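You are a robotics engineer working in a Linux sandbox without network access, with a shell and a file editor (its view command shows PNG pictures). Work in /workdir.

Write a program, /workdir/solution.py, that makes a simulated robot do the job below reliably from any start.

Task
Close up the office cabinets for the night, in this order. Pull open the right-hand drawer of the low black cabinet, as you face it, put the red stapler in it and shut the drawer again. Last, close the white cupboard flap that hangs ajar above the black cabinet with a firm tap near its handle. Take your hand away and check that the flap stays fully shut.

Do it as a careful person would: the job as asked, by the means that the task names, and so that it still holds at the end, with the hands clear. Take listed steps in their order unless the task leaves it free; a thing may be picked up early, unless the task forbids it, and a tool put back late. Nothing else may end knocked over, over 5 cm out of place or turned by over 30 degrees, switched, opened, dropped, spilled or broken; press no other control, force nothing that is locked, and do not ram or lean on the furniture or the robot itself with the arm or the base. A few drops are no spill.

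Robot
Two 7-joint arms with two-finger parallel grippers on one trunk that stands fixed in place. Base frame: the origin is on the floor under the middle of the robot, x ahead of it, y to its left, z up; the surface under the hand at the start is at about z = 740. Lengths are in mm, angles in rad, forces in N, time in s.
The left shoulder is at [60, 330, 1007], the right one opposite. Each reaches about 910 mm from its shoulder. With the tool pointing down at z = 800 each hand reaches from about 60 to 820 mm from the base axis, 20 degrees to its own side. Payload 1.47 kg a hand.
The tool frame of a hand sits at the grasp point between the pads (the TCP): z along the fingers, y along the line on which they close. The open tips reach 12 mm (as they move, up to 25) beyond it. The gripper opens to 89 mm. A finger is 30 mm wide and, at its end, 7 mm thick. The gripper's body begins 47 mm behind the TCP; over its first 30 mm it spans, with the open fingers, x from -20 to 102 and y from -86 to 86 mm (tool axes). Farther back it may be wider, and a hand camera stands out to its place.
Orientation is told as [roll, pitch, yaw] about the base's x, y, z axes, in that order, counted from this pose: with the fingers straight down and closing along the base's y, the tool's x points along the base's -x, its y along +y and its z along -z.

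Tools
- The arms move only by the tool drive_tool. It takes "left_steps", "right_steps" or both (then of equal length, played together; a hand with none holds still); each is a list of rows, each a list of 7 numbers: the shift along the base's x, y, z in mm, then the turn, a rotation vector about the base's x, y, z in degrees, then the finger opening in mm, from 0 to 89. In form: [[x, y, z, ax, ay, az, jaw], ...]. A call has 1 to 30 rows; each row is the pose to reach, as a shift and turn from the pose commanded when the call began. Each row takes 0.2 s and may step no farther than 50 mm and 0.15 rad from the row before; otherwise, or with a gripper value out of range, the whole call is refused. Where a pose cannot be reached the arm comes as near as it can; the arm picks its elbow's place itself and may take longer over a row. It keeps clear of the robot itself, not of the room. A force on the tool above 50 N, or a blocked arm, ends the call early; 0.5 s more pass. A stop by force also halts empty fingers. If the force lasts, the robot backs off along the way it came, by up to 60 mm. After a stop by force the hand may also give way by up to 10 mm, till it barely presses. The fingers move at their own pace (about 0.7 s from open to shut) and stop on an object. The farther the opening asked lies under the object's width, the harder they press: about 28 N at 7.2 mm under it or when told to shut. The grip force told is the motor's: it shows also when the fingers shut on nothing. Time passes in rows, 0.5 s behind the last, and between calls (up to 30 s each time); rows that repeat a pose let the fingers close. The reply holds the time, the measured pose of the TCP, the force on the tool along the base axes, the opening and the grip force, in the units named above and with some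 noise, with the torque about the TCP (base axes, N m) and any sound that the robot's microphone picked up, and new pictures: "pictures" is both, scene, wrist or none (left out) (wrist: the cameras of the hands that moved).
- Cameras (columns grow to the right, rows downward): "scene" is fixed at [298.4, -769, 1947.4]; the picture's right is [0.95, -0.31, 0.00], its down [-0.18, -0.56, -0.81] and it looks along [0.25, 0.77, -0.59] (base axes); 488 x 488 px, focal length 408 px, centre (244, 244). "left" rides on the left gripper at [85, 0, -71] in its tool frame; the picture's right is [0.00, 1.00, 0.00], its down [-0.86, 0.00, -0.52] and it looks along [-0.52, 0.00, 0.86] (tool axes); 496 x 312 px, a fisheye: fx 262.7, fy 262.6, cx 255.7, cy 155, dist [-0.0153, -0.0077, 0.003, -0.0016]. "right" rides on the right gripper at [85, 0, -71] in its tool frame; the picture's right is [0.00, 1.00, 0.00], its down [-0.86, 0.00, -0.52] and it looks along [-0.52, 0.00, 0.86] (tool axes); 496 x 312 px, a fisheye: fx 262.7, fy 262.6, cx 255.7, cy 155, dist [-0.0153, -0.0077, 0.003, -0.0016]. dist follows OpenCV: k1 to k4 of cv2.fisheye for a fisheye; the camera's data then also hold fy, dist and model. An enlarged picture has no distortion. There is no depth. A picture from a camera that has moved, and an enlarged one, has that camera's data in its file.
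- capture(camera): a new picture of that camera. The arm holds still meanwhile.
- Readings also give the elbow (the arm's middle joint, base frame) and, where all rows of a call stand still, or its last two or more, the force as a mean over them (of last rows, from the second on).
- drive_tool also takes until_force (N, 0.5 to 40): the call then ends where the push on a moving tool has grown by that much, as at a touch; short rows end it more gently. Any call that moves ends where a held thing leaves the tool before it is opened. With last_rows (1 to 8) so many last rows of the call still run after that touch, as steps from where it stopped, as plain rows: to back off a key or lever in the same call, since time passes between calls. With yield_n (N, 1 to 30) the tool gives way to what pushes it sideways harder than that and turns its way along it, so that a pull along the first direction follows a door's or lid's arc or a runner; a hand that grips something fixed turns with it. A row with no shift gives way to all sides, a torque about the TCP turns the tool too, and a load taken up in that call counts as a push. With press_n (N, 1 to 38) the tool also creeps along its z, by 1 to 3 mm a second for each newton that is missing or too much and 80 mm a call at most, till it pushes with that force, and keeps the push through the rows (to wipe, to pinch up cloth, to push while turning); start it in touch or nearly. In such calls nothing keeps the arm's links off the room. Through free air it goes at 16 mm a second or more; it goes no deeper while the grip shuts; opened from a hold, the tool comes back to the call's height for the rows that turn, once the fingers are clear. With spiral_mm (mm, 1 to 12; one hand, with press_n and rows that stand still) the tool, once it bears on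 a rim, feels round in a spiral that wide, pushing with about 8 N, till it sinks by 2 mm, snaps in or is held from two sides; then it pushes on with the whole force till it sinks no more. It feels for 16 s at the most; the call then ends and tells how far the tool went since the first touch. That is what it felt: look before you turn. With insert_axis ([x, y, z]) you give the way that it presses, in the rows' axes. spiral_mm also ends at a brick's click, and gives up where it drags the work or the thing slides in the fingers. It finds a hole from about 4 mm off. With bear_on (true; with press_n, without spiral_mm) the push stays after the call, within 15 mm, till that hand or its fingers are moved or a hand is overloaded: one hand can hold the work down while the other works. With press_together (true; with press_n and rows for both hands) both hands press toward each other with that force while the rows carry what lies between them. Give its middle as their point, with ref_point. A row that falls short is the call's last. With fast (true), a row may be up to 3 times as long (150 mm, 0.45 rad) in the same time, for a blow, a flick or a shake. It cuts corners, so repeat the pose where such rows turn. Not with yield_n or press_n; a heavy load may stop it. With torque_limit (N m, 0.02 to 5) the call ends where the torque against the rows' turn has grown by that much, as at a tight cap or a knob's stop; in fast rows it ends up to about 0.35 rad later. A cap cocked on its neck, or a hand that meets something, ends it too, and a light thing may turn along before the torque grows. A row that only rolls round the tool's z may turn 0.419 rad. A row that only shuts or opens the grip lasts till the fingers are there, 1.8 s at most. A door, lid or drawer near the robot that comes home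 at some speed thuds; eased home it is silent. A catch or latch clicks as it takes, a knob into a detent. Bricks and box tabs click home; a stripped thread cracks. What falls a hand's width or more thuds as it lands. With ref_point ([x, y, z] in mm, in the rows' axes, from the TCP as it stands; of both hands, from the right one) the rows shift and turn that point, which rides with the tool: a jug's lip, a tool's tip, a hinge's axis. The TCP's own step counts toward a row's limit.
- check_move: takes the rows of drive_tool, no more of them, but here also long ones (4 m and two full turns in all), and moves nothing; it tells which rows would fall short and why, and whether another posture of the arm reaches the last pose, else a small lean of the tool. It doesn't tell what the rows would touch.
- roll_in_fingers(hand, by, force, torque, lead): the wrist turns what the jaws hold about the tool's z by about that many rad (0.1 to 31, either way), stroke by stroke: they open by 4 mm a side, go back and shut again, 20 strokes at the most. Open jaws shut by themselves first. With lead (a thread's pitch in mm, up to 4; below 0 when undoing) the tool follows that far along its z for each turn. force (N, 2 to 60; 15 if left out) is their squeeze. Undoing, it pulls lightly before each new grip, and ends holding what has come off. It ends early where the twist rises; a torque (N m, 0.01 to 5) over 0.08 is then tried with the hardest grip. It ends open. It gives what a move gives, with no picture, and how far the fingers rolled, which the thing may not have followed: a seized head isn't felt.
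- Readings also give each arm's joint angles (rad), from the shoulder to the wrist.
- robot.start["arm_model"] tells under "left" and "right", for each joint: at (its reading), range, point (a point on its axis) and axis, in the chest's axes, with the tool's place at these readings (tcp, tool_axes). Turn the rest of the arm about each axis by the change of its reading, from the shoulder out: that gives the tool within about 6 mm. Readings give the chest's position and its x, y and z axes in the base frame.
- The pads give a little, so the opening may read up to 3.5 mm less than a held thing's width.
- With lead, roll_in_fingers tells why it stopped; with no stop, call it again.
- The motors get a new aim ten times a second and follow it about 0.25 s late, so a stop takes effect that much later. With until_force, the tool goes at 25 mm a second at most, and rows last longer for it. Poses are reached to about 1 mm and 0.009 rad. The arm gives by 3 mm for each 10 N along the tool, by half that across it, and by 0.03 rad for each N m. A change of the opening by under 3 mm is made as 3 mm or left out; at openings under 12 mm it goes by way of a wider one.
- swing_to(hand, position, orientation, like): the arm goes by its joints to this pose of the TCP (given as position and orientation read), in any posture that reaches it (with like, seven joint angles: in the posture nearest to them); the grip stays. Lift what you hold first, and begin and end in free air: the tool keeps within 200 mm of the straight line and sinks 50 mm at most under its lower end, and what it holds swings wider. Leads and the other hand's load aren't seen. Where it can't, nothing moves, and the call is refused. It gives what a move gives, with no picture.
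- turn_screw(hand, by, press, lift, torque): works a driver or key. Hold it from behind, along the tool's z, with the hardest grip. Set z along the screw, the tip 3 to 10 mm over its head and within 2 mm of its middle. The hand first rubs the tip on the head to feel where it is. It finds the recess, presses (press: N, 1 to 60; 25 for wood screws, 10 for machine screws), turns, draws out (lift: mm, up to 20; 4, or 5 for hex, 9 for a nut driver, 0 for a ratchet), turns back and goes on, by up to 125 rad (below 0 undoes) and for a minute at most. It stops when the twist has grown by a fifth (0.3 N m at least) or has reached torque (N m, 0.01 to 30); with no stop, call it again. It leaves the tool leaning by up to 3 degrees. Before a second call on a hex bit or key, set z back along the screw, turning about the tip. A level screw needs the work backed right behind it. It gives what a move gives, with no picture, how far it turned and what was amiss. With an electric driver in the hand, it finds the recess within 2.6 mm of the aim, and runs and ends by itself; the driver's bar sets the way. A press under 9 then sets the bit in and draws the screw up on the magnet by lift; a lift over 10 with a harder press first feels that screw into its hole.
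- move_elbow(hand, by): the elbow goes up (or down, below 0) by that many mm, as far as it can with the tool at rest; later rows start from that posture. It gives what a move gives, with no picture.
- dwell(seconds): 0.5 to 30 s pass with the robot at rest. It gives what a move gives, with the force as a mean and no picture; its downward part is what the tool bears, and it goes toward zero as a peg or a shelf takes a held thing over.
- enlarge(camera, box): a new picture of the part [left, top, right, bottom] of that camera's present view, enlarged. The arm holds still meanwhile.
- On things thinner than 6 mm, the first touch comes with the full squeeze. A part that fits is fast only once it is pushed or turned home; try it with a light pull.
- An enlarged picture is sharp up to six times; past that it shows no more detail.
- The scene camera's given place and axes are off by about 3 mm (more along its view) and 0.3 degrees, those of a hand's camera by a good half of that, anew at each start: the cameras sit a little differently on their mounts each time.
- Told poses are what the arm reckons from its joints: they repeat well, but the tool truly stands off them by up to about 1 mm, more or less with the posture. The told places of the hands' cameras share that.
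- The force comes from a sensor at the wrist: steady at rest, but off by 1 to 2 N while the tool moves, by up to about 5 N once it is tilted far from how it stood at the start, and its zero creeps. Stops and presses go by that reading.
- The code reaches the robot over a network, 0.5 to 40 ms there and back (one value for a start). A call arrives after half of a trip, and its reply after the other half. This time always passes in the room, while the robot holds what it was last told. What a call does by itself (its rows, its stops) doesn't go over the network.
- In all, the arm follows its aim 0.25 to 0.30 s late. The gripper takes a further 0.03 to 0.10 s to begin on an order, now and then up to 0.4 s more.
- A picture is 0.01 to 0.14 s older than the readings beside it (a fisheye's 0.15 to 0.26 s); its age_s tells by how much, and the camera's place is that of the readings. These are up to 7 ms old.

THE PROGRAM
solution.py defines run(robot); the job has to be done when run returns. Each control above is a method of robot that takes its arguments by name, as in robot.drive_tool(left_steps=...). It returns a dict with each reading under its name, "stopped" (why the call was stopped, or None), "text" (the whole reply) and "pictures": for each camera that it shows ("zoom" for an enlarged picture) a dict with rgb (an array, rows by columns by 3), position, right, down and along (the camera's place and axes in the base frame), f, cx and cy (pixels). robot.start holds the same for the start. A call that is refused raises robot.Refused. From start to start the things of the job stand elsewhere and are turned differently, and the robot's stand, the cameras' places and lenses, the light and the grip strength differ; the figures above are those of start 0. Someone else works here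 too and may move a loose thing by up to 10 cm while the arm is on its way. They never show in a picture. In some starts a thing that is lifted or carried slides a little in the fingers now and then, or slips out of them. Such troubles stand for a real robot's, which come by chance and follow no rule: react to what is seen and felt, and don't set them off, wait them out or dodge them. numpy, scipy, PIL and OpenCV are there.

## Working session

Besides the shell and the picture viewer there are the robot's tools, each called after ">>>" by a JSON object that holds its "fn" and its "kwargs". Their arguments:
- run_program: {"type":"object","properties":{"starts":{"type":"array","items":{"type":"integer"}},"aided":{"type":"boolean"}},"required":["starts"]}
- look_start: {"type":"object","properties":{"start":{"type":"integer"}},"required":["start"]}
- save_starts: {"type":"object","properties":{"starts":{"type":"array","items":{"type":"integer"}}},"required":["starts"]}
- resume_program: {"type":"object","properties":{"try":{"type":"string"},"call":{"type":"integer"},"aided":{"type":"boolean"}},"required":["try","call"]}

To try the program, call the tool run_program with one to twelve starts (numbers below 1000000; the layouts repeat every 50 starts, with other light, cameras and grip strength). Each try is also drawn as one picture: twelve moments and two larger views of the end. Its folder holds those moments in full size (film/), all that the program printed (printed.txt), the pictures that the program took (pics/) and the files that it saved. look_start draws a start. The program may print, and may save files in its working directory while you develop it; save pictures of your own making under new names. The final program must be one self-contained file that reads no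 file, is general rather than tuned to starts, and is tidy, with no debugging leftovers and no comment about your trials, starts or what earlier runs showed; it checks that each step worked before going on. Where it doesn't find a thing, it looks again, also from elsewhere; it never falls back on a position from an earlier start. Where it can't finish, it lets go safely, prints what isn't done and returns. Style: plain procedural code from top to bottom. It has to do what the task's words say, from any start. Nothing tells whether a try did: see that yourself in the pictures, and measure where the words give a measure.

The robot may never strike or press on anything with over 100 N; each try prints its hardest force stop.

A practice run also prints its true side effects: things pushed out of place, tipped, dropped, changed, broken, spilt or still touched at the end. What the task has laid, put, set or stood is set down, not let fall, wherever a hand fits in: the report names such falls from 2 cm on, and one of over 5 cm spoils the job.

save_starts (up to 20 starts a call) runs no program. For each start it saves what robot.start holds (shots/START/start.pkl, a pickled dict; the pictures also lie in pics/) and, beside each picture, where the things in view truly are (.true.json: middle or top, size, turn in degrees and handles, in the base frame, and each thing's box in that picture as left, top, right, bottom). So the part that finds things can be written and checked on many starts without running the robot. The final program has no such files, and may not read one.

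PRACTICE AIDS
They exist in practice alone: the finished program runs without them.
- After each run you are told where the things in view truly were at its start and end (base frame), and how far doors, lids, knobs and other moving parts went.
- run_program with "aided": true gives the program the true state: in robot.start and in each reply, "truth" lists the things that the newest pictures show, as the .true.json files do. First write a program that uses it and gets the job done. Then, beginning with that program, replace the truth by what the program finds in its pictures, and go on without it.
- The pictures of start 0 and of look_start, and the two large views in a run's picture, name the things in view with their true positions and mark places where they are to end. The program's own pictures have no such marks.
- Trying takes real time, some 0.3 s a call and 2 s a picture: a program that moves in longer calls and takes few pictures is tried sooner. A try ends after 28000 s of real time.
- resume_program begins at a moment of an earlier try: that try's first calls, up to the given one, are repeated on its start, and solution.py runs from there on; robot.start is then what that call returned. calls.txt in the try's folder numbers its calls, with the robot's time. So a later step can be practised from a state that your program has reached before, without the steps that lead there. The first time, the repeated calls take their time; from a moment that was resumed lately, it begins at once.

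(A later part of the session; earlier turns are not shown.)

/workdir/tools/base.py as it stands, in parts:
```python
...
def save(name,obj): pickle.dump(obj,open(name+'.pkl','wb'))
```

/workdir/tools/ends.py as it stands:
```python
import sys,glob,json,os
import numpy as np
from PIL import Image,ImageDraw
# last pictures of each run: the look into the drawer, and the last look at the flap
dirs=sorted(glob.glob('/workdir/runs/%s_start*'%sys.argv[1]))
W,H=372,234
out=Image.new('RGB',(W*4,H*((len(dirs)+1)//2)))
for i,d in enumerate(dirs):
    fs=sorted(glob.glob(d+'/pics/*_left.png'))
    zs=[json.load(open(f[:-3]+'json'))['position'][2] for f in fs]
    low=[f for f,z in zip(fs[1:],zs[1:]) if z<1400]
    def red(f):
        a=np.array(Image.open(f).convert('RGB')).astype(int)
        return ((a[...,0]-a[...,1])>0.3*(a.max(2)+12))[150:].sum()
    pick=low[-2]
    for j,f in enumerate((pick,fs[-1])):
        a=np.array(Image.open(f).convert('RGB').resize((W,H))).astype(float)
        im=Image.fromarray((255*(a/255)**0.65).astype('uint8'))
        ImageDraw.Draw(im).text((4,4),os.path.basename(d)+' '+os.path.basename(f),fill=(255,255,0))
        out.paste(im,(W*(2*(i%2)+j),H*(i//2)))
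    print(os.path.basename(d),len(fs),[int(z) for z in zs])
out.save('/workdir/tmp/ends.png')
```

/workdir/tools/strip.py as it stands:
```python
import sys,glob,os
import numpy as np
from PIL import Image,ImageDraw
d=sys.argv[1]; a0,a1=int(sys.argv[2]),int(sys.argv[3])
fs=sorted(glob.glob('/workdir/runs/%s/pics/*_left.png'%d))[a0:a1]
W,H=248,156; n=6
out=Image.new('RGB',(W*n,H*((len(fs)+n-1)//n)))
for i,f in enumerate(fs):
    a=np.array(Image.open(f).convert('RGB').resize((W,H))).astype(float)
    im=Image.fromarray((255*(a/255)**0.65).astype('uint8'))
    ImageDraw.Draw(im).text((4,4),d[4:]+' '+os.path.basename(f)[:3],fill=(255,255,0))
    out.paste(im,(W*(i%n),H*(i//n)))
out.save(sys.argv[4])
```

>>> {"fn": "run_program", "kwargs": {"starts": [501,502,505,506,508,509,510,512,513,515,516,517], "aided": false}}

```text
start 501: the program ran to its end; ended at 165 s after 94 calls; force stops 0; side effects: none; picture: runs/074_start501/film.png
truly, at the start (base frame, mm): right base drawer middle [899.0, 138.0, 841.0], slid to 0.0 (shut 0.0, open 374.0); stapler middle [831.0, 66.0, 971.0], turned -25.0 degrees; right cupboard flap middle [722.0, 250.0, 1580.0], turned to 20.0 degrees (shut 0.0, open 85.0); price list middle [580.0, 339.0, 959.0], turned 39.0 degrees; service log middle [318.0, 601.0, 961.0], turned 45.0 degrees; colour meter middle [477.0, -432.0, 855.0], turned -105.0 degrees
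truly, at the end (base frame, mm): right base drawer middle [899.0, 138.0, 841.0], slid to 0.0 (shut 0.0, open 374.0); right cupboard flap middle [773.0, 300.0, 1571.0], turned to 0.0 degrees (shut 0.0, open 85.0)
truly, parts that move: right base drawer slides from 0 (shut) to 374 (open) mm: 0 at the start, 0 to 298.8 on the way, 0 at the end; right cupboard flap turns from 0 (shut) to 85 (open) degrees: 20 at the start, 0 to 20 on the way, 0 at the end; stapler arm turns from 0 (shut) to 9 (open) degrees: -0 at the start, -0 to 0.3 on the way, -0 at the end; hole punch lever turns from 0 (shut) to 16 (open) degrees: -0 at the start, -0 to -0 on the way, -0 at the end; middle base drawer slides from 0 (shut) to 374 (open) mm: 0 at the start, 0 to 0 on the way, 0 at the end; right base door turns from 0 (shut) to 100 (open) degrees: 0 at the start, 0 to 0 on the way, 0 at the end
Done: the stapler is in the shut drawer, and the flap stays shut.

start 502: the program ran to its end; ended at 205 s after 133 calls; force stops 0; side effects: none; picture: runs/074_start502/film.png
truly, at the start (base frame, mm): right base drawer middle [864.0, 174.0, 841.0], slid to 0.0 (shut 0.0, open 374.0); stapler middle [850.0, 146.0, 971.0], turned -47.0 degrees; right cupboard flap middle [687.0, 285.0, 1580.0], turned to 20.0 degrees (shut 0.0, open 85.0); price list middle [544.0, 375.0, 959.0], turned 39.0 degrees; colour meter middle [442.0, -397.0, 855.0], turned -105.0 degrees; service log middle [283.0, 636.0, 961.0], turned 45.0 degrees; hole punch lever middle [710.0, 252.0, 1013.0], turned to -0.0 degrees (shut 0.0, open 16.0)
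truly, at the end (base frame, mm): right base drawer middle [864.0, 174.0, 841.0], slid to 0.0 (shut 0.0, open 374.0); right cupboard flap middle [737.0, 336.0, 1571.0], turned to 0.0 degrees (shut 0.0, open 85.0); mains cable spool middle [417.0, -785.0, 925.0], turned -135.0 degrees
truly, parts that move: right base drawer slides from 0 (shut) to 374 (open) mm: 0 at the start, 0 to 296.3 on the way, 0 at the end; right cupboard flap turns from 0 (shut) to 85 (open) degrees: 20 at the start, 0 to 20 on the way, 0 at the end; hole punch lever turns from 0 (shut) to 16 (open) degrees: -0 at the start, -0 to -0 on the way, -0 at the end; stapler arm turns from 0 (shut) to 9 (open) degrees: -0 at the start, -0 to 0.8 on the way, -0 at the end; middle base drawer slides from 0 (shut) to 374 (open) mm: 0 at the start, 0 to 0 on the way, 0 at the end; right base door turns from 0 (shut) to 100 (open) degrees: 0 at the start, 0 to 0 on the way, 0 at the end
Done: the stapler is in the shut drawer, and the flap stays shut.

start 505: the program ran to its end; ended at 141 s after 77 calls; force stops 1, the hardest at 50 N; side effects: none; picture: runs/074_start505/film.png
truly, at the start (base frame, mm): right base drawer middle [438.0, 734.0, 841.0], slid to 0.0 (shut 0.0, open 374.0); stapler middle [439.0, 661.0, 971.0], turned -11.0 degrees; right cupboard flap middle [234.0, 688.0, 1580.0], turned to 20.0 degrees (shut 0.0, open 85.0); hole punch lever middle [274.0, 680.0, 1013.0], turned to -0.0 degrees (shut 0.0, open 16.0); stapler arm middle [440.0, 661.0, 996.0], turned to -0.0 degrees (shut 0.0, open 9.0)
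truly, at the end (base frame, mm): right base drawer middle [438.0, 734.0, 841.0], slid to -0.0 (shut 0.0, open 374.0); right cupboard flap middle [234.0, 759.0, 1571.0], turned to 0.0 degrees (shut 0.0, open 85.0)
truly, parts that move: right base drawer slides from 0 (shut) to 374 (open) mm: 0 at the start, 0 to 298 on the way, -0 at the end; right cupboard flap turns from 0 (shut) to 85 (open) degrees: 20 at the start, -0 to 20 on the way, 0 at the end; hole punch lever turns from 0 (shut) to 16 (open) degrees: -0 at the start, -0 to -0 on the way, -0 at the end; stapler arm turns from 0 (shut) to 9 (open) degrees: -0 at the start, -0 to 1 on the way, -0 at the end; middle base drawer slides from 0 (shut) to 374 (open) mm: 0 at the start, 0 to 0 on the way, 0 at the end; right base door turns from 0 (shut) to 100 (open) degrees: 0 at the start, 0 to 0 on the way, 0 at the end
Done: the stapler is in the shut drawer, and the flap stays shut.

start 506: the program ran to its end; ended at 125 s after 63 calls; force stops 1, the hardest at 50 N; side effects: none; picture: runs/074_start506/film.png
truly, at the start (base frame, mm): right base drawer middle [864.0, 174.0, 841.0], slid to 0.0 (shut 0.0, open 374.0); stapler middle [843.0, 143.0, 971.0], turned 14.0 degrees; right cupboard flap middle [687.0, 285.0, 1580.0], turned to 20.0 degrees (shut 0.0, open 85.0); price list middle [544.0, 375.0, 959.0], turned 39.0 degrees; colour meter middle [442.0, -397.0, 855.0], turned -105.0 degrees; service log middle [283.0, 636.0, 961.0], turned 45.0 degrees; hole punch lever middle [710.0, 252.0, 1013.0], turned to -0.0 degrees (shut 0.0, open 16.0)
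truly, at the end (base frame, mm): right base drawer middle [864.0, 174.0, 841.0], slid to -0.0 (shut 0.0, open 374.0); right cupboard flap middle [737.0, 336.0, 1571.0], turned to 0.0 degrees (shut 0.0, open 85.0); mains cable spool middle [417.0, -785.0, 925.0], turned -135.0 degrees
truly, parts that move: right base drawer slides from 0 (shut) to 374 (open) mm: 0 at the start, 0 to 295.9 on the way, -0 at the end; right cupboard flap turns from 0 (shut) to 85 (open) degrees: 20 at the start, 0 to 20 on the way, 0 at the end; hole punch lever turns from 0 (shut) to 16 (open) degrees: -0 at the start, -0 to -0 on the way, -0 at the end; stapler arm turns from 0 (shut) to 9 (open) degrees: -0 at the start, -0 to -0 on the way, -0 at the end; middle base drawer slides from 0 (shut) to 374 (open) mm: 0 at the start, 0 to 0 on the way, 0 at the end; right base door turns from 0 (shut) to 100 (open) degrees: 0 at the start, 0 to 0 on the way, 0 at the end
Done: the stapler is in the shut drawer, and the flap stays shut.

start 508: the program ran to its end; ended at 121 s after 63 calls; force stops 0; side effects: none; picture: runs/074_start508/film.png
truly, at the start (base frame, mm): right base drawer middle [864.0, 174.0, 841.0], slid to 0.0 (shut 0.0, open 374.0); stapler middle [822.0, 45.0, 971.0], turned -176.0 degrees; right cupboard flap middle [687.0, 285.0, 1580.0], turned to 20.0 degrees (shut 0.0, open 85.0); price list middle [544.0, 375.0, 959.0], turned 39.0 degrees; colour meter middle [442.0, -397.0, 855.0], turned -105.0 degrees; service log middle [283.0, 636.0, 961.0], turned 45.0 degrees; hole punch lever middle [710.0, 252.0, 1013.0], turned to -0.0 degrees (shut 0.0, open 16.0)
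truly, at the end (base frame, mm): right base drawer middle [864.0, 174.0, 841.0], slid to 0.0 (shut 0.0, open 374.0); right cupboard flap middle [737.0, 336.0, 1571.0], turned to 0.1 degrees (shut 0.0, open 85.0); mains cable spool middle [417.0, -785.0, 925.0], turned -135.0 degrees
truly, parts that move: right base drawer slides from 0 (shut) to 374 (open) mm: 0 at the start, 0 to 296.5 on the way, 0 at the end; right cupboard flap turns from 0 (shut) to 85 (open) degrees: 20 at the start, 0.1 to 20 on the way, 0.1 at the end; hole punch lever turns from 0 (shut) to 16 (open) degrees: -0 at the start, -0 to -0 on the way, -0 at the end; stapler arm turns from 0 (shut) to 9 (open) degrees: -0 at the start, -0 to 0.5 on the way, -0 at the end; middle base drawer slides from 0 (shut) to 374 (open) mm: 0 at the start, 0 to 0 on the way, 0 at the end; right base door turns from 0 (shut) to 100 (open) degrees: 0 at the start, 0 to 0 on the way, 0 at the end
Done: the stapler is in the shut drawer, and the flap stays shut.

start 509: the program ran to its end; ended at 184 s after 114 calls; force stops 0; side effects: none; picture: runs/074_start509/film.png
truly, at the start (base frame, mm): right base drawer middle [864.0, 174.0, 841.0], slid to 0.0 (shut 0.0, open 374.0); stapler middle [870.0, 132.0, 971.0], turned 133.0 degrees; right cupboard flap middle [687.0, 285.0, 1580.0], turned to 20.0 degrees (shut 0.0, open 85.0); price list middle [544.0, 375.0, 959.0], turned 39.0 degrees; colour meter middle [442.0, -397.0, 855.0], turned -105.0 degrees; service log middle [283.0, 636.0, 961.0], turned 45.0 degrees; hole punch lever middle [710.0, 252.0, 1013.0], turned to -0.0 degrees (shut 0.0, open 16.0)
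truly, at the end (base frame, mm): right base drawer middle [864.0, 174.0, 841.0], slid to -0.0 (shut 0.0, open 374.0); right cupboard flap middle [737.0, 336.0, 1571.0], turned to 0.0 degrees (shut 0.0, open 85.0); mains cable spool middle [417.0, -785.0, 925.0], turned -135.0 degrees
truly, parts that move: right base drawer slides from 0 (shut) to 374 (open) mm: 0 at the start, 0 to 297.1 on the way, -0 at the end; right cupboard flap turns from 0 (shut) to 85 (open) degrees: 20 at the start, 0 to 20 on the way, 0 at the end; hole punch lever turns from 0 (shut) to 16 (open) degrees: -0 at the start, -0 to -0 on the way, -0 at the end; stapler arm turns from 0 (shut) to 9 (open) degrees: -0 at the start, -0 to 0.6 on the way, -0 at the end; middle base drawer slides from 0 (shut) to 374 (open) mm: 0 at the start, 0 to 0 on the way, 0 at the end; right base door turns from 0 (shut) to 100 (open) degrees: 0 at the start, 0 to 0 on the way, 0 at the end
Done: the stapler is in the shut drawer, and the flap stays shut.

start 510: the program ran to its end; ended at 153 s after 86 calls; force stops 1, the hardest at 50 N; side effects: none; picture: runs/074_start510/film.png
truly, at the start (base frame, mm): right base drawer middle [864.0, 174.0, 841.0], slid to 0.0 (shut 0.0, open 374.0); stapler middle [841.0, 83.0, 971.0], turned 91.0 degrees; right cupboard flap middle [687.0, 285.0, 1580.0], turned to 20.0 degrees (shut 0.0, open 85.0); price list middle [544.0, 375.0, 959.0], turned 39.0 degrees; colour meter middle [442.0, -397.0, 855.0], turned -105.0 degrees; service log middle [283.0, 636.0, 961.0], turned 45.0 degrees; hole punch lever middle [710.0, 252.0, 1013.0], turned to -0.0 degrees (shut 0.0, open 16.0)
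truly, at the end (base frame, mm): right base drawer middle [864.0, 174.0, 841.0], slid to 0.0 (shut 0.0, open 374.0); right cupboard flap middle [737.0, 336.0, 1571.0], turned to 0.0 degrees (shut 0.0, open 85.0); mains cable spool middle [417.0, -785.0, 925.0], turned -135.0 degrees
truly, parts that move: right base drawer slides from 0 (shut) to 374 (open) mm: 0 at the start, 0 to 297.1 on the way, 0 at the end; right cupboard flap turns from 0 (shut) to 85 (open) degrees: 20 at the start, 0 to 20 on the way, 0 at the end; hole punch lever turns from 0 (shut) to 16 (open) degrees: -0 at the start, -0 to -0 on the way, -0 at the end; stapler arm turns from 0 (shut) to 9 (open) degrees: -0 at the start, -0 to 0.8 on the way, -0 at the end; middle base drawer slides from 0 (shut) to 374 (open) mm: 0 at the start, 0 to 0 on the way, 0 at the end; right base door turns from 0 (shut) to 100 (open) degrees: 0 at the start, 0 to 0 on the way, 0 at the end
Done: the stapler is in the shut drawer, and the flap stays shut.

start 512: the program ran to its end; ended at 168 s after 99 calls; force stops 1, the hardest at 50 N; side effects: none; picture: runs/074_start512/film.png
truly, at the start (base frame, mm): right base drawer middle [864.0, 174.0, 841.0], slid to 0.0 (shut 0.0, open 374.0); stapler middle [841.0, 66.0, 971.0], turned 66.0 degrees; right cupboard flap middle [687.0, 285.0, 1580.0], turned to 20.0 degrees (shut 0.0, open 85.0); price list middle [544.0, 375.0, 959.0], turned 39.0 degrees; colour meter middle [442.0, -397.0, 855.0], turned -105.0 degrees; service log middle [283.0, 636.0, 961.0], turned 45.0 degrees; hole punch lever middle [710.0, 252.0, 1013.0], turned to -0.0 degrees (shut 0.0, open 16.0)
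truly, at the end (base frame, mm): right base drawer middle [864.0, 174.0, 841.0], slid to 0.0 (shut 0.0, open 374.0); right cupboard flap middle [737.0, 336.0, 1571.0], turned to 0.0 degrees (shut 0.0, open 85.0); mains cable spool middle [417.0, -785.0, 925.0], turned -135.0 degrees
truly, parts that move: right base drawer slides from 0 (shut) to 374 (open) mm: 0 at the start, 0 to 297.8 on the way, 0 at the end; right cupboard flap turns from 0 (shut) to 85 (open) degrees: 20 at the start, 0 to 20 on the way, 0 at the end; hole punch lever turns from 0 (shut) to 16 (open) degrees: -0 at the start, -0 to -0 on the way, -0 at the end; stapler arm turns from 0 (shut) to 9 (open) degrees: -0 at the start, -0 to 2.7 on the way, -0 at the end; middle base drawer slides from 0 (shut) to 374 (open) mm: 0 at the start, 0 to 0 on the way, 0 at the end; right base door turns from 0 (shut) to 100 (open) degrees: 0 at the start, 0 to 0 on the way, 0 at the end
Done: the stapler is in the shut drawer, and the flap stays shut.

start 513: the program ran to its end; ended at 188 s after 121 calls; force stops 0; side effects: none; picture: runs/074_start513/film.png
truly, at the start (base frame, mm): right base drawer middle [438.0, 734.0, 841.0], slid to 0.0 (shut 0.0, open 374.0); stapler middle [438.0, 740.0, 971.0], turned -2.0 degrees; right cupboard flap middle [234.0, 688.0, 1580.0], turned to 20.0 degrees (shut 0.0, open 85.0); hole punch lever middle [274.0, 680.0, 1013.0], turned to -0.0 degrees (shut 0.0, open 16.0)
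truly, at the end (base frame, mm): right base drawer middle [438.0, 734.0, 841.0], slid to 0.0 (shut 0.0, open 374.0); right cupboard flap middle [234.0, 758.0, 1571.0], turned to 0.1 degrees (shut 0.0, open 85.0)
truly, parts that move: right base drawer slides from 0 (shut) to 374 (open) mm: 0 at the start, 0 to 299.4 on the way, 0 at the end; right cupboard flap turns from 0 (shut) to 85 (open) degrees: 20 at the start, 0.1 to 20 on the way, 0.1 at the end; hole punch lever turns from 0 (shut) to 16 (open) degrees: -0 at the start, -0 to -0 on the way, -0 at the end; stapler arm turns from 0 (shut) to 9 (open) degrees: -0 at the start, -0 to 4.7 on the way, -0 at the end; middle base drawer slides from 0 (shut) to 374 (open) mm: 0 at the start, 0 to 0 on the way, 0 at the end; right base door turns from 0 (shut) to 100 (open) degrees: 0 at the start, 0 to 0 on the way, 0 at the end
The stapler slipped out of the fingers.
Done: the stapler is in the shut drawer, and the flap stays shut.

start 515: the program ran to its end; ended at 151 s after 85 calls; force stops 0; side effects: none; picture: runs/074_start515/film.png
truly, at the start (base frame, mm): right base drawer middle [864.0, 174.0, 841.0], slid to 0.0 (shut 0.0, open 374.0); stapler middle [868.0, 101.0, 971.0], turned 145.0 degrees; right cupboard flap middle [687.0, 285.0, 1580.0], turned to 20.0 degrees (shut 0.0, open 85.0); price list middle [544.0, 375.0, 959.0], turned 39.0 degrees; colour meter middle [442.0, -397.0, 855.0], turned -105.0 degrees; service log middle [283.0, 636.0, 961.0], turned 45.0 degrees; hole punch lever middle [710.0, 252.0, 1013.0], turned to -0.0 degrees (shut 0.0, open 16.0)
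truly, at the end (base frame, mm): right base drawer middle [864.0, 174.0, 841.0], slid to -0.0 (shut 0.0, open 374.0); right cupboard flap middle [737.0, 336.0, 1571.0], turned to 0.0 degrees (shut 0.0, open 85.0); mains cable spool middle [417.0, -785.0, 925.0], turned -135.0 degrees
truly, parts that move: right base drawer slides from 0 (shut) to 374 (open) mm: 0 at the start, 0 to 296 on the way, -0 at the end; right cupboard flap turns from 0 (shut) to 85 (open) degrees: 20 at the start, 0 to 20 on the way, 0 at the end; hole punch lever turns from 0 (shut) to 16 (open) degrees: -0 at the start, -0 to -0 on the way, -0 at the end; stapler arm turns from 0 (shut) to 9 (open) degrees: -0 at the start, -0 to -0 on the way, -0 at the end; middle base drawer slides from 0 (shut) to 374 (open) mm: 0 at the start, 0 to 0 on the way, 0 at the end; right base door turns from 0 (shut) to 100 (open) degrees: 0 at the start, 0 to 0 on the way, 0 at the end
Done: the stapler is in the shut drawer, and the flap stays shut.

start 516: the program ran to its end; ended at 119 s after 62 calls; force stops 0; side effects: none; picture: runs/074_start516/film.png
truly, at the start (base frame, mm): right base drawer middle [864.0, 174.0, 841.0], slid to 0.0 (shut 0.0, open 374.0); stapler middle [800.0, 43.0, 971.0], turned 142.0 degrees; right cupboard flap middle [687.0, 285.0, 1580.0], turned to 20.0 degrees (shut 0.0, open 85.0); price list middle [544.0, 375.0, 959.0], turned 39.0 degrees; colour meter middle [442.0, -397.0, 855.0], turned -105.0 degrees; service log middle [283.0, 636.0, 961.0], turned 45.0 degrees; hole punch lever middle [710.0, 252.0, 1013.0], turned to -0.0 degrees (shut 0.0, open 16.0)
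truly, at the end (base frame, mm): right base drawer middle [864.0, 174.0, 841.0], slid to 0.0 (shut 0.0, open 374.0); right cupboard flap middle [737.0, 336.0, 1571.0], turned to 0.0 degrees (shut 0.0, open 85.0); mains cable spool middle [417.0, -785.0, 925.0], turned -135.0 degrees
truly, parts that move: right base drawer slides from 0 (shut) to 374 (open) mm: 0 at the start, 0 to 296.5 on the way, 0 at the end; right cupboard flap turns from 0 (shut) to 85 (open) degrees: 20 at the start, 0 to 20 on the way, 0 at the end; hole punch lever turns from 0 (shut) to 16 (open) degrees: -0 at the start, -0 to -0 on the way, -0 at the end; stapler arm turns from 0 (shut) to 9 (open) degrees: -0 at the start, -0 to -0 on the way, -0 at the end; middle base drawer slides from 0 (shut) to 374 (open) mm: 0 at the start, 0 to 0 on the way, 0 at the end; right base door turns from 0 (shut) to 100 (open) degrees: 0 at the start, 0 to 0 on the way, 0 at the end
Done: the stapler is in the shut drawer, and the flap stays shut.

start 517: the program ran to its end; ended at 130 s after 71 calls; force stops 0; side effects: none; picture: runs/074_start517/film.png
truly, at the start (base frame, mm): right base drawer middle [438.0, 734.0, 841.0], slid to 0.0 (shut 0.0, open 374.0); stapler middle [451.0, 603.0, 971.0], turned -15.0 degrees; right cupboard flap middle [234.0, 688.0, 1580.0], turned to 20.0 degrees (shut 0.0, open 85.0); stapler arm middle [452.0, 603.0, 996.0], turned to -0.0 degrees (shut 0.0, open 9.0); hole punch lever middle [274.0, 680.0, 1013.0], turned to -0.0 degrees (shut 0.0, open 16.0)
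truly, at the end (base frame, mm): right base drawer middle [438.0, 734.0, 841.0], slid to 0.1 (shut 0.0, open 374.0); right cupboard flap middle [234.0, 759.0, 1571.0], turned to 0.0 degrees (shut 0.0, open 85.0)
truly, parts that move: right base drawer slides from 0 (shut) to 374 (open) mm: 0 at the start, 0 to 297.8 on the way, 0.1 at the end; right cupboard flap turns from 0 (shut) to 85 (open) degrees: 20 at the start, 0 to 20 on the way, 0 at the end; stapler arm turns from 0 (shut) to 9 (open) degrees: -0 at the start, -0 to 2.4 on the way, -0 at the end; hole punch lever turns from 0 (shut) to 16 (open) degrees: -0 at the start, -0 to -0 on the way, -0 at the end; middle base drawer slides from 0 (shut) to 374 (open) mm: 0 at the start, 0 to 0 on the way, 0 at the end; right base door turns from 0 (shut) to 100 (open) degrees: 0 at the start, 0 to 0 on the way, 0 at the end
Done: the stapler is in the shut drawer, and the flap stays shut.
```

```bash
cd /workdir && python3 tools/ends.py 074 | cut -c1-40 | tr '\n' ';' ; python3 - <<'EOF'
from PIL import Image
im=Image.open('/workdir/tmp/ends.png'); im.resize((im.width*2//3,im.height*2//3)).save('/workdir/tmp/ends_s.png')
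EOF
python3 tools/strip.py 074_start513 3 27 tmp/s513.png && python3 tools/strip.py 074_start502 3 33 tmp/s502.png && python3 -c "
from PIL import Image
ims=[Image.open('/workdir/tmp/s%d.png'%s) for s in (513,502)]
o=Image.new('RGB',(ims[0].width,sum(i.height for i in ims)))
y=0
for i in ims: o.paste(i,(0,y)); y+=i.height
o.resize((o.width*4//5,o.height*4//5)).save('/workdir/tmp/s.png')"
```

```text
074_start501 22 [1299, 1298, 1298, 1298,;074_start502 31 [1299, 1298, 1298, 1297,;074_start505 17 [1299, 1298, 1299, 1299,;074_start506 13 [1299, 1298, 1298, 1298,;074_start508 13 [1299, 1298, 1298, 1298,;074_start509 26 [1299, 1298, 1298, 1298,;074_start510 19 [1299, 1298, 1299, 1299,;074_start512 23 [1299, 1298, 1298, 1297,;074_start513 29 [1299, 1298, 1299, 1298,;074_start515 19 [1299, 1298, 1299, 1298,;074_start516 13 [1299, 1298, 1297, 1298,;074_start517 16 [1299, 1298, 1298, 1298,;
```

View /workdir/tmp/ends_s.png

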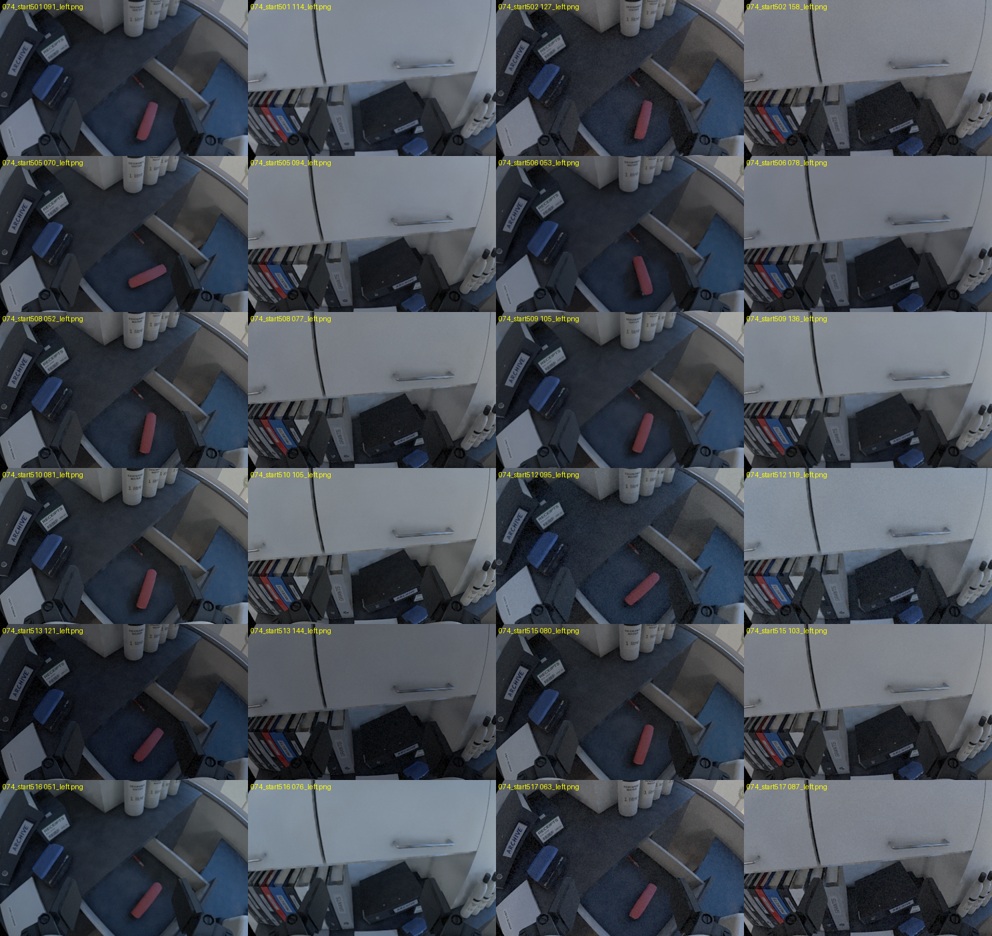

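View /workdir/tmp/s.png

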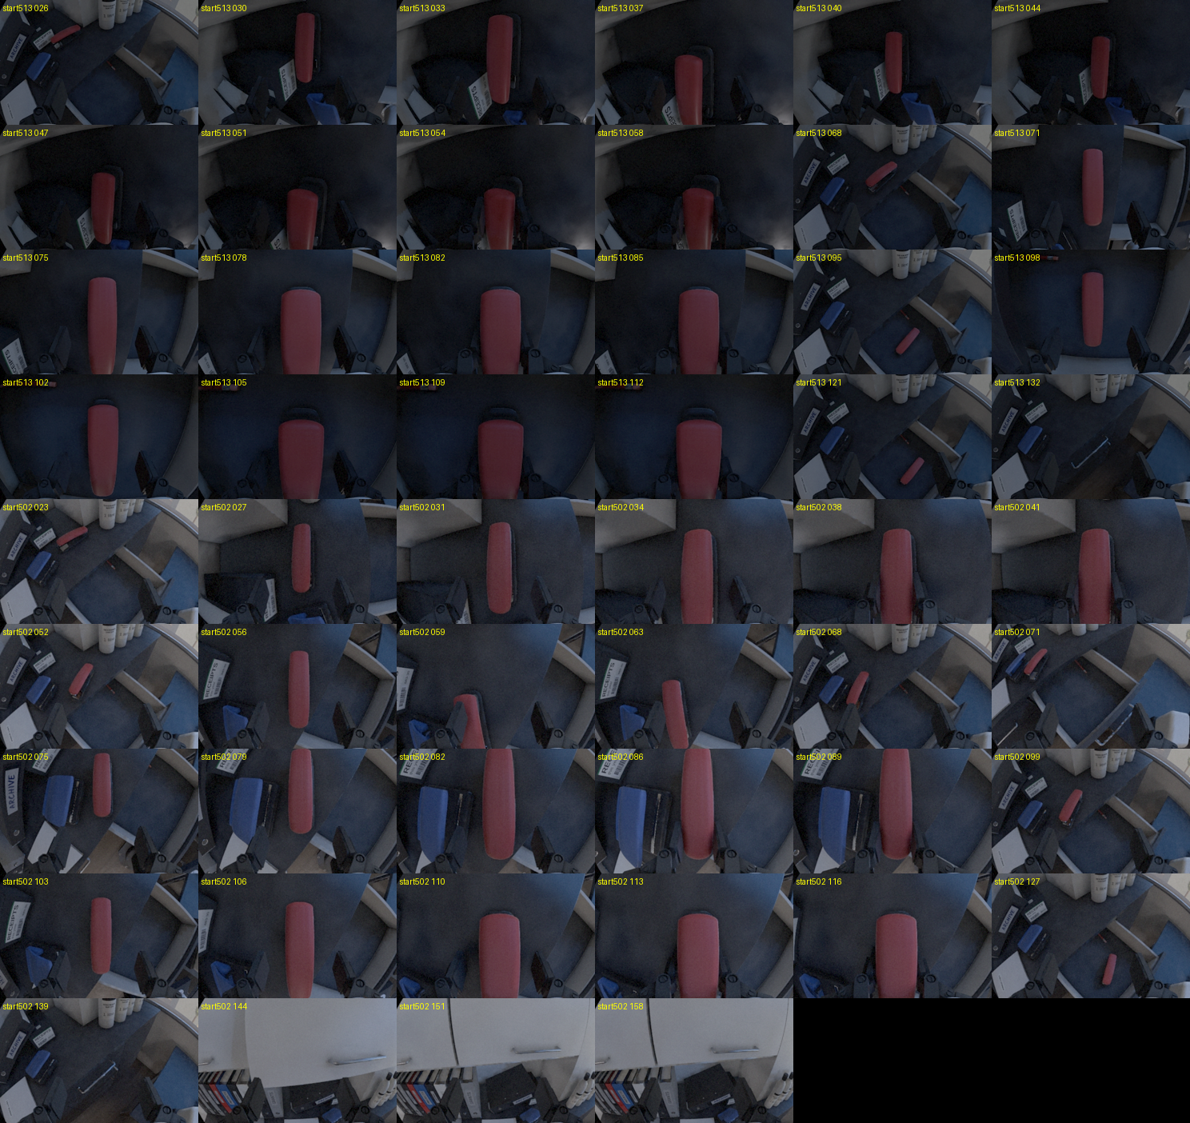

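```bash
cd /workdir && cmp solution.py tmp/solution_clean_v6.py && echo same && wc -l solution.py && ls runs | tail -15 && for s in 505 506 510 512; do echo == $s; tail -12 runs/074_start$s/calls.txt | cut -c1-220; cat runs/074_start$s/printed.txt | tail -5; done
```

```text
same
1158 solution.py
071_start454
072_start454
073_start454
074_start501
074_start502
074_start505
074_start506
074_start508
074_start509
074_start510
074_start512
074_start513
074_start515
074_start516
074_start517
== 505
66 125.8 s capture
67 126.6 s drive_tool
68 129.5 s drive_tool
69 130.5 s dwell
70 130.5 s capture
71 132.3 s drive_tool
72 133.9 s drive_tool
73 135.3 s drive_tool
74 137.8 s dwell
75 139.6 s drive_tool
76 140.6 s dwell
77 140.6 s capture
Done: the stapler is in the shut drawer, and the flap stays shut.
== 506
52 108.1 s capture
53 108.9 s drive_tool
54 111.7 s drive_tool
55 112.8 s dwell
56 112.8 s capture
57 115.4 s drive_tool
58 117.0 s drive_tool
59 119.2 s drive_tool
60 121.7 s dwell
61 123.7 s drive_tool
62 124.7 s dwell
63 124.7 s capture
Done: the stapler is in the shut drawer, and the flap stays shut.
== 510
75 136.4 s capture
76 137.1 s drive_tool
77 139.9 s drive_tool
78 140.9 s dwell
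79 140.9 s capture
80 143.5 s drive_tool
81 145.1 s drive_tool
82 147.2 s drive_tool
83 149.7 s dwell
84 151.6 s drive_tool
85 152.6 s dwell
86 152.6 s capture
Done: the stapler is in the shut drawer, and the flap stays shut.
== 512
88 152.3 s capture
89 153.1 s drive_tool
90 155.9 s drive_tool
91 156.9 s dwell
92 156.9 s capture
93 158.8 s drive_tool
94 160.5 s drive_tool
95 161.8 s drive_tool
96 164.3 s dwell
97 166.9 s drive_tool
98 167.9 s dwell
99 167.9 s capture
Done: the stapler is in the shut drawer, and the flap stays shut.
```

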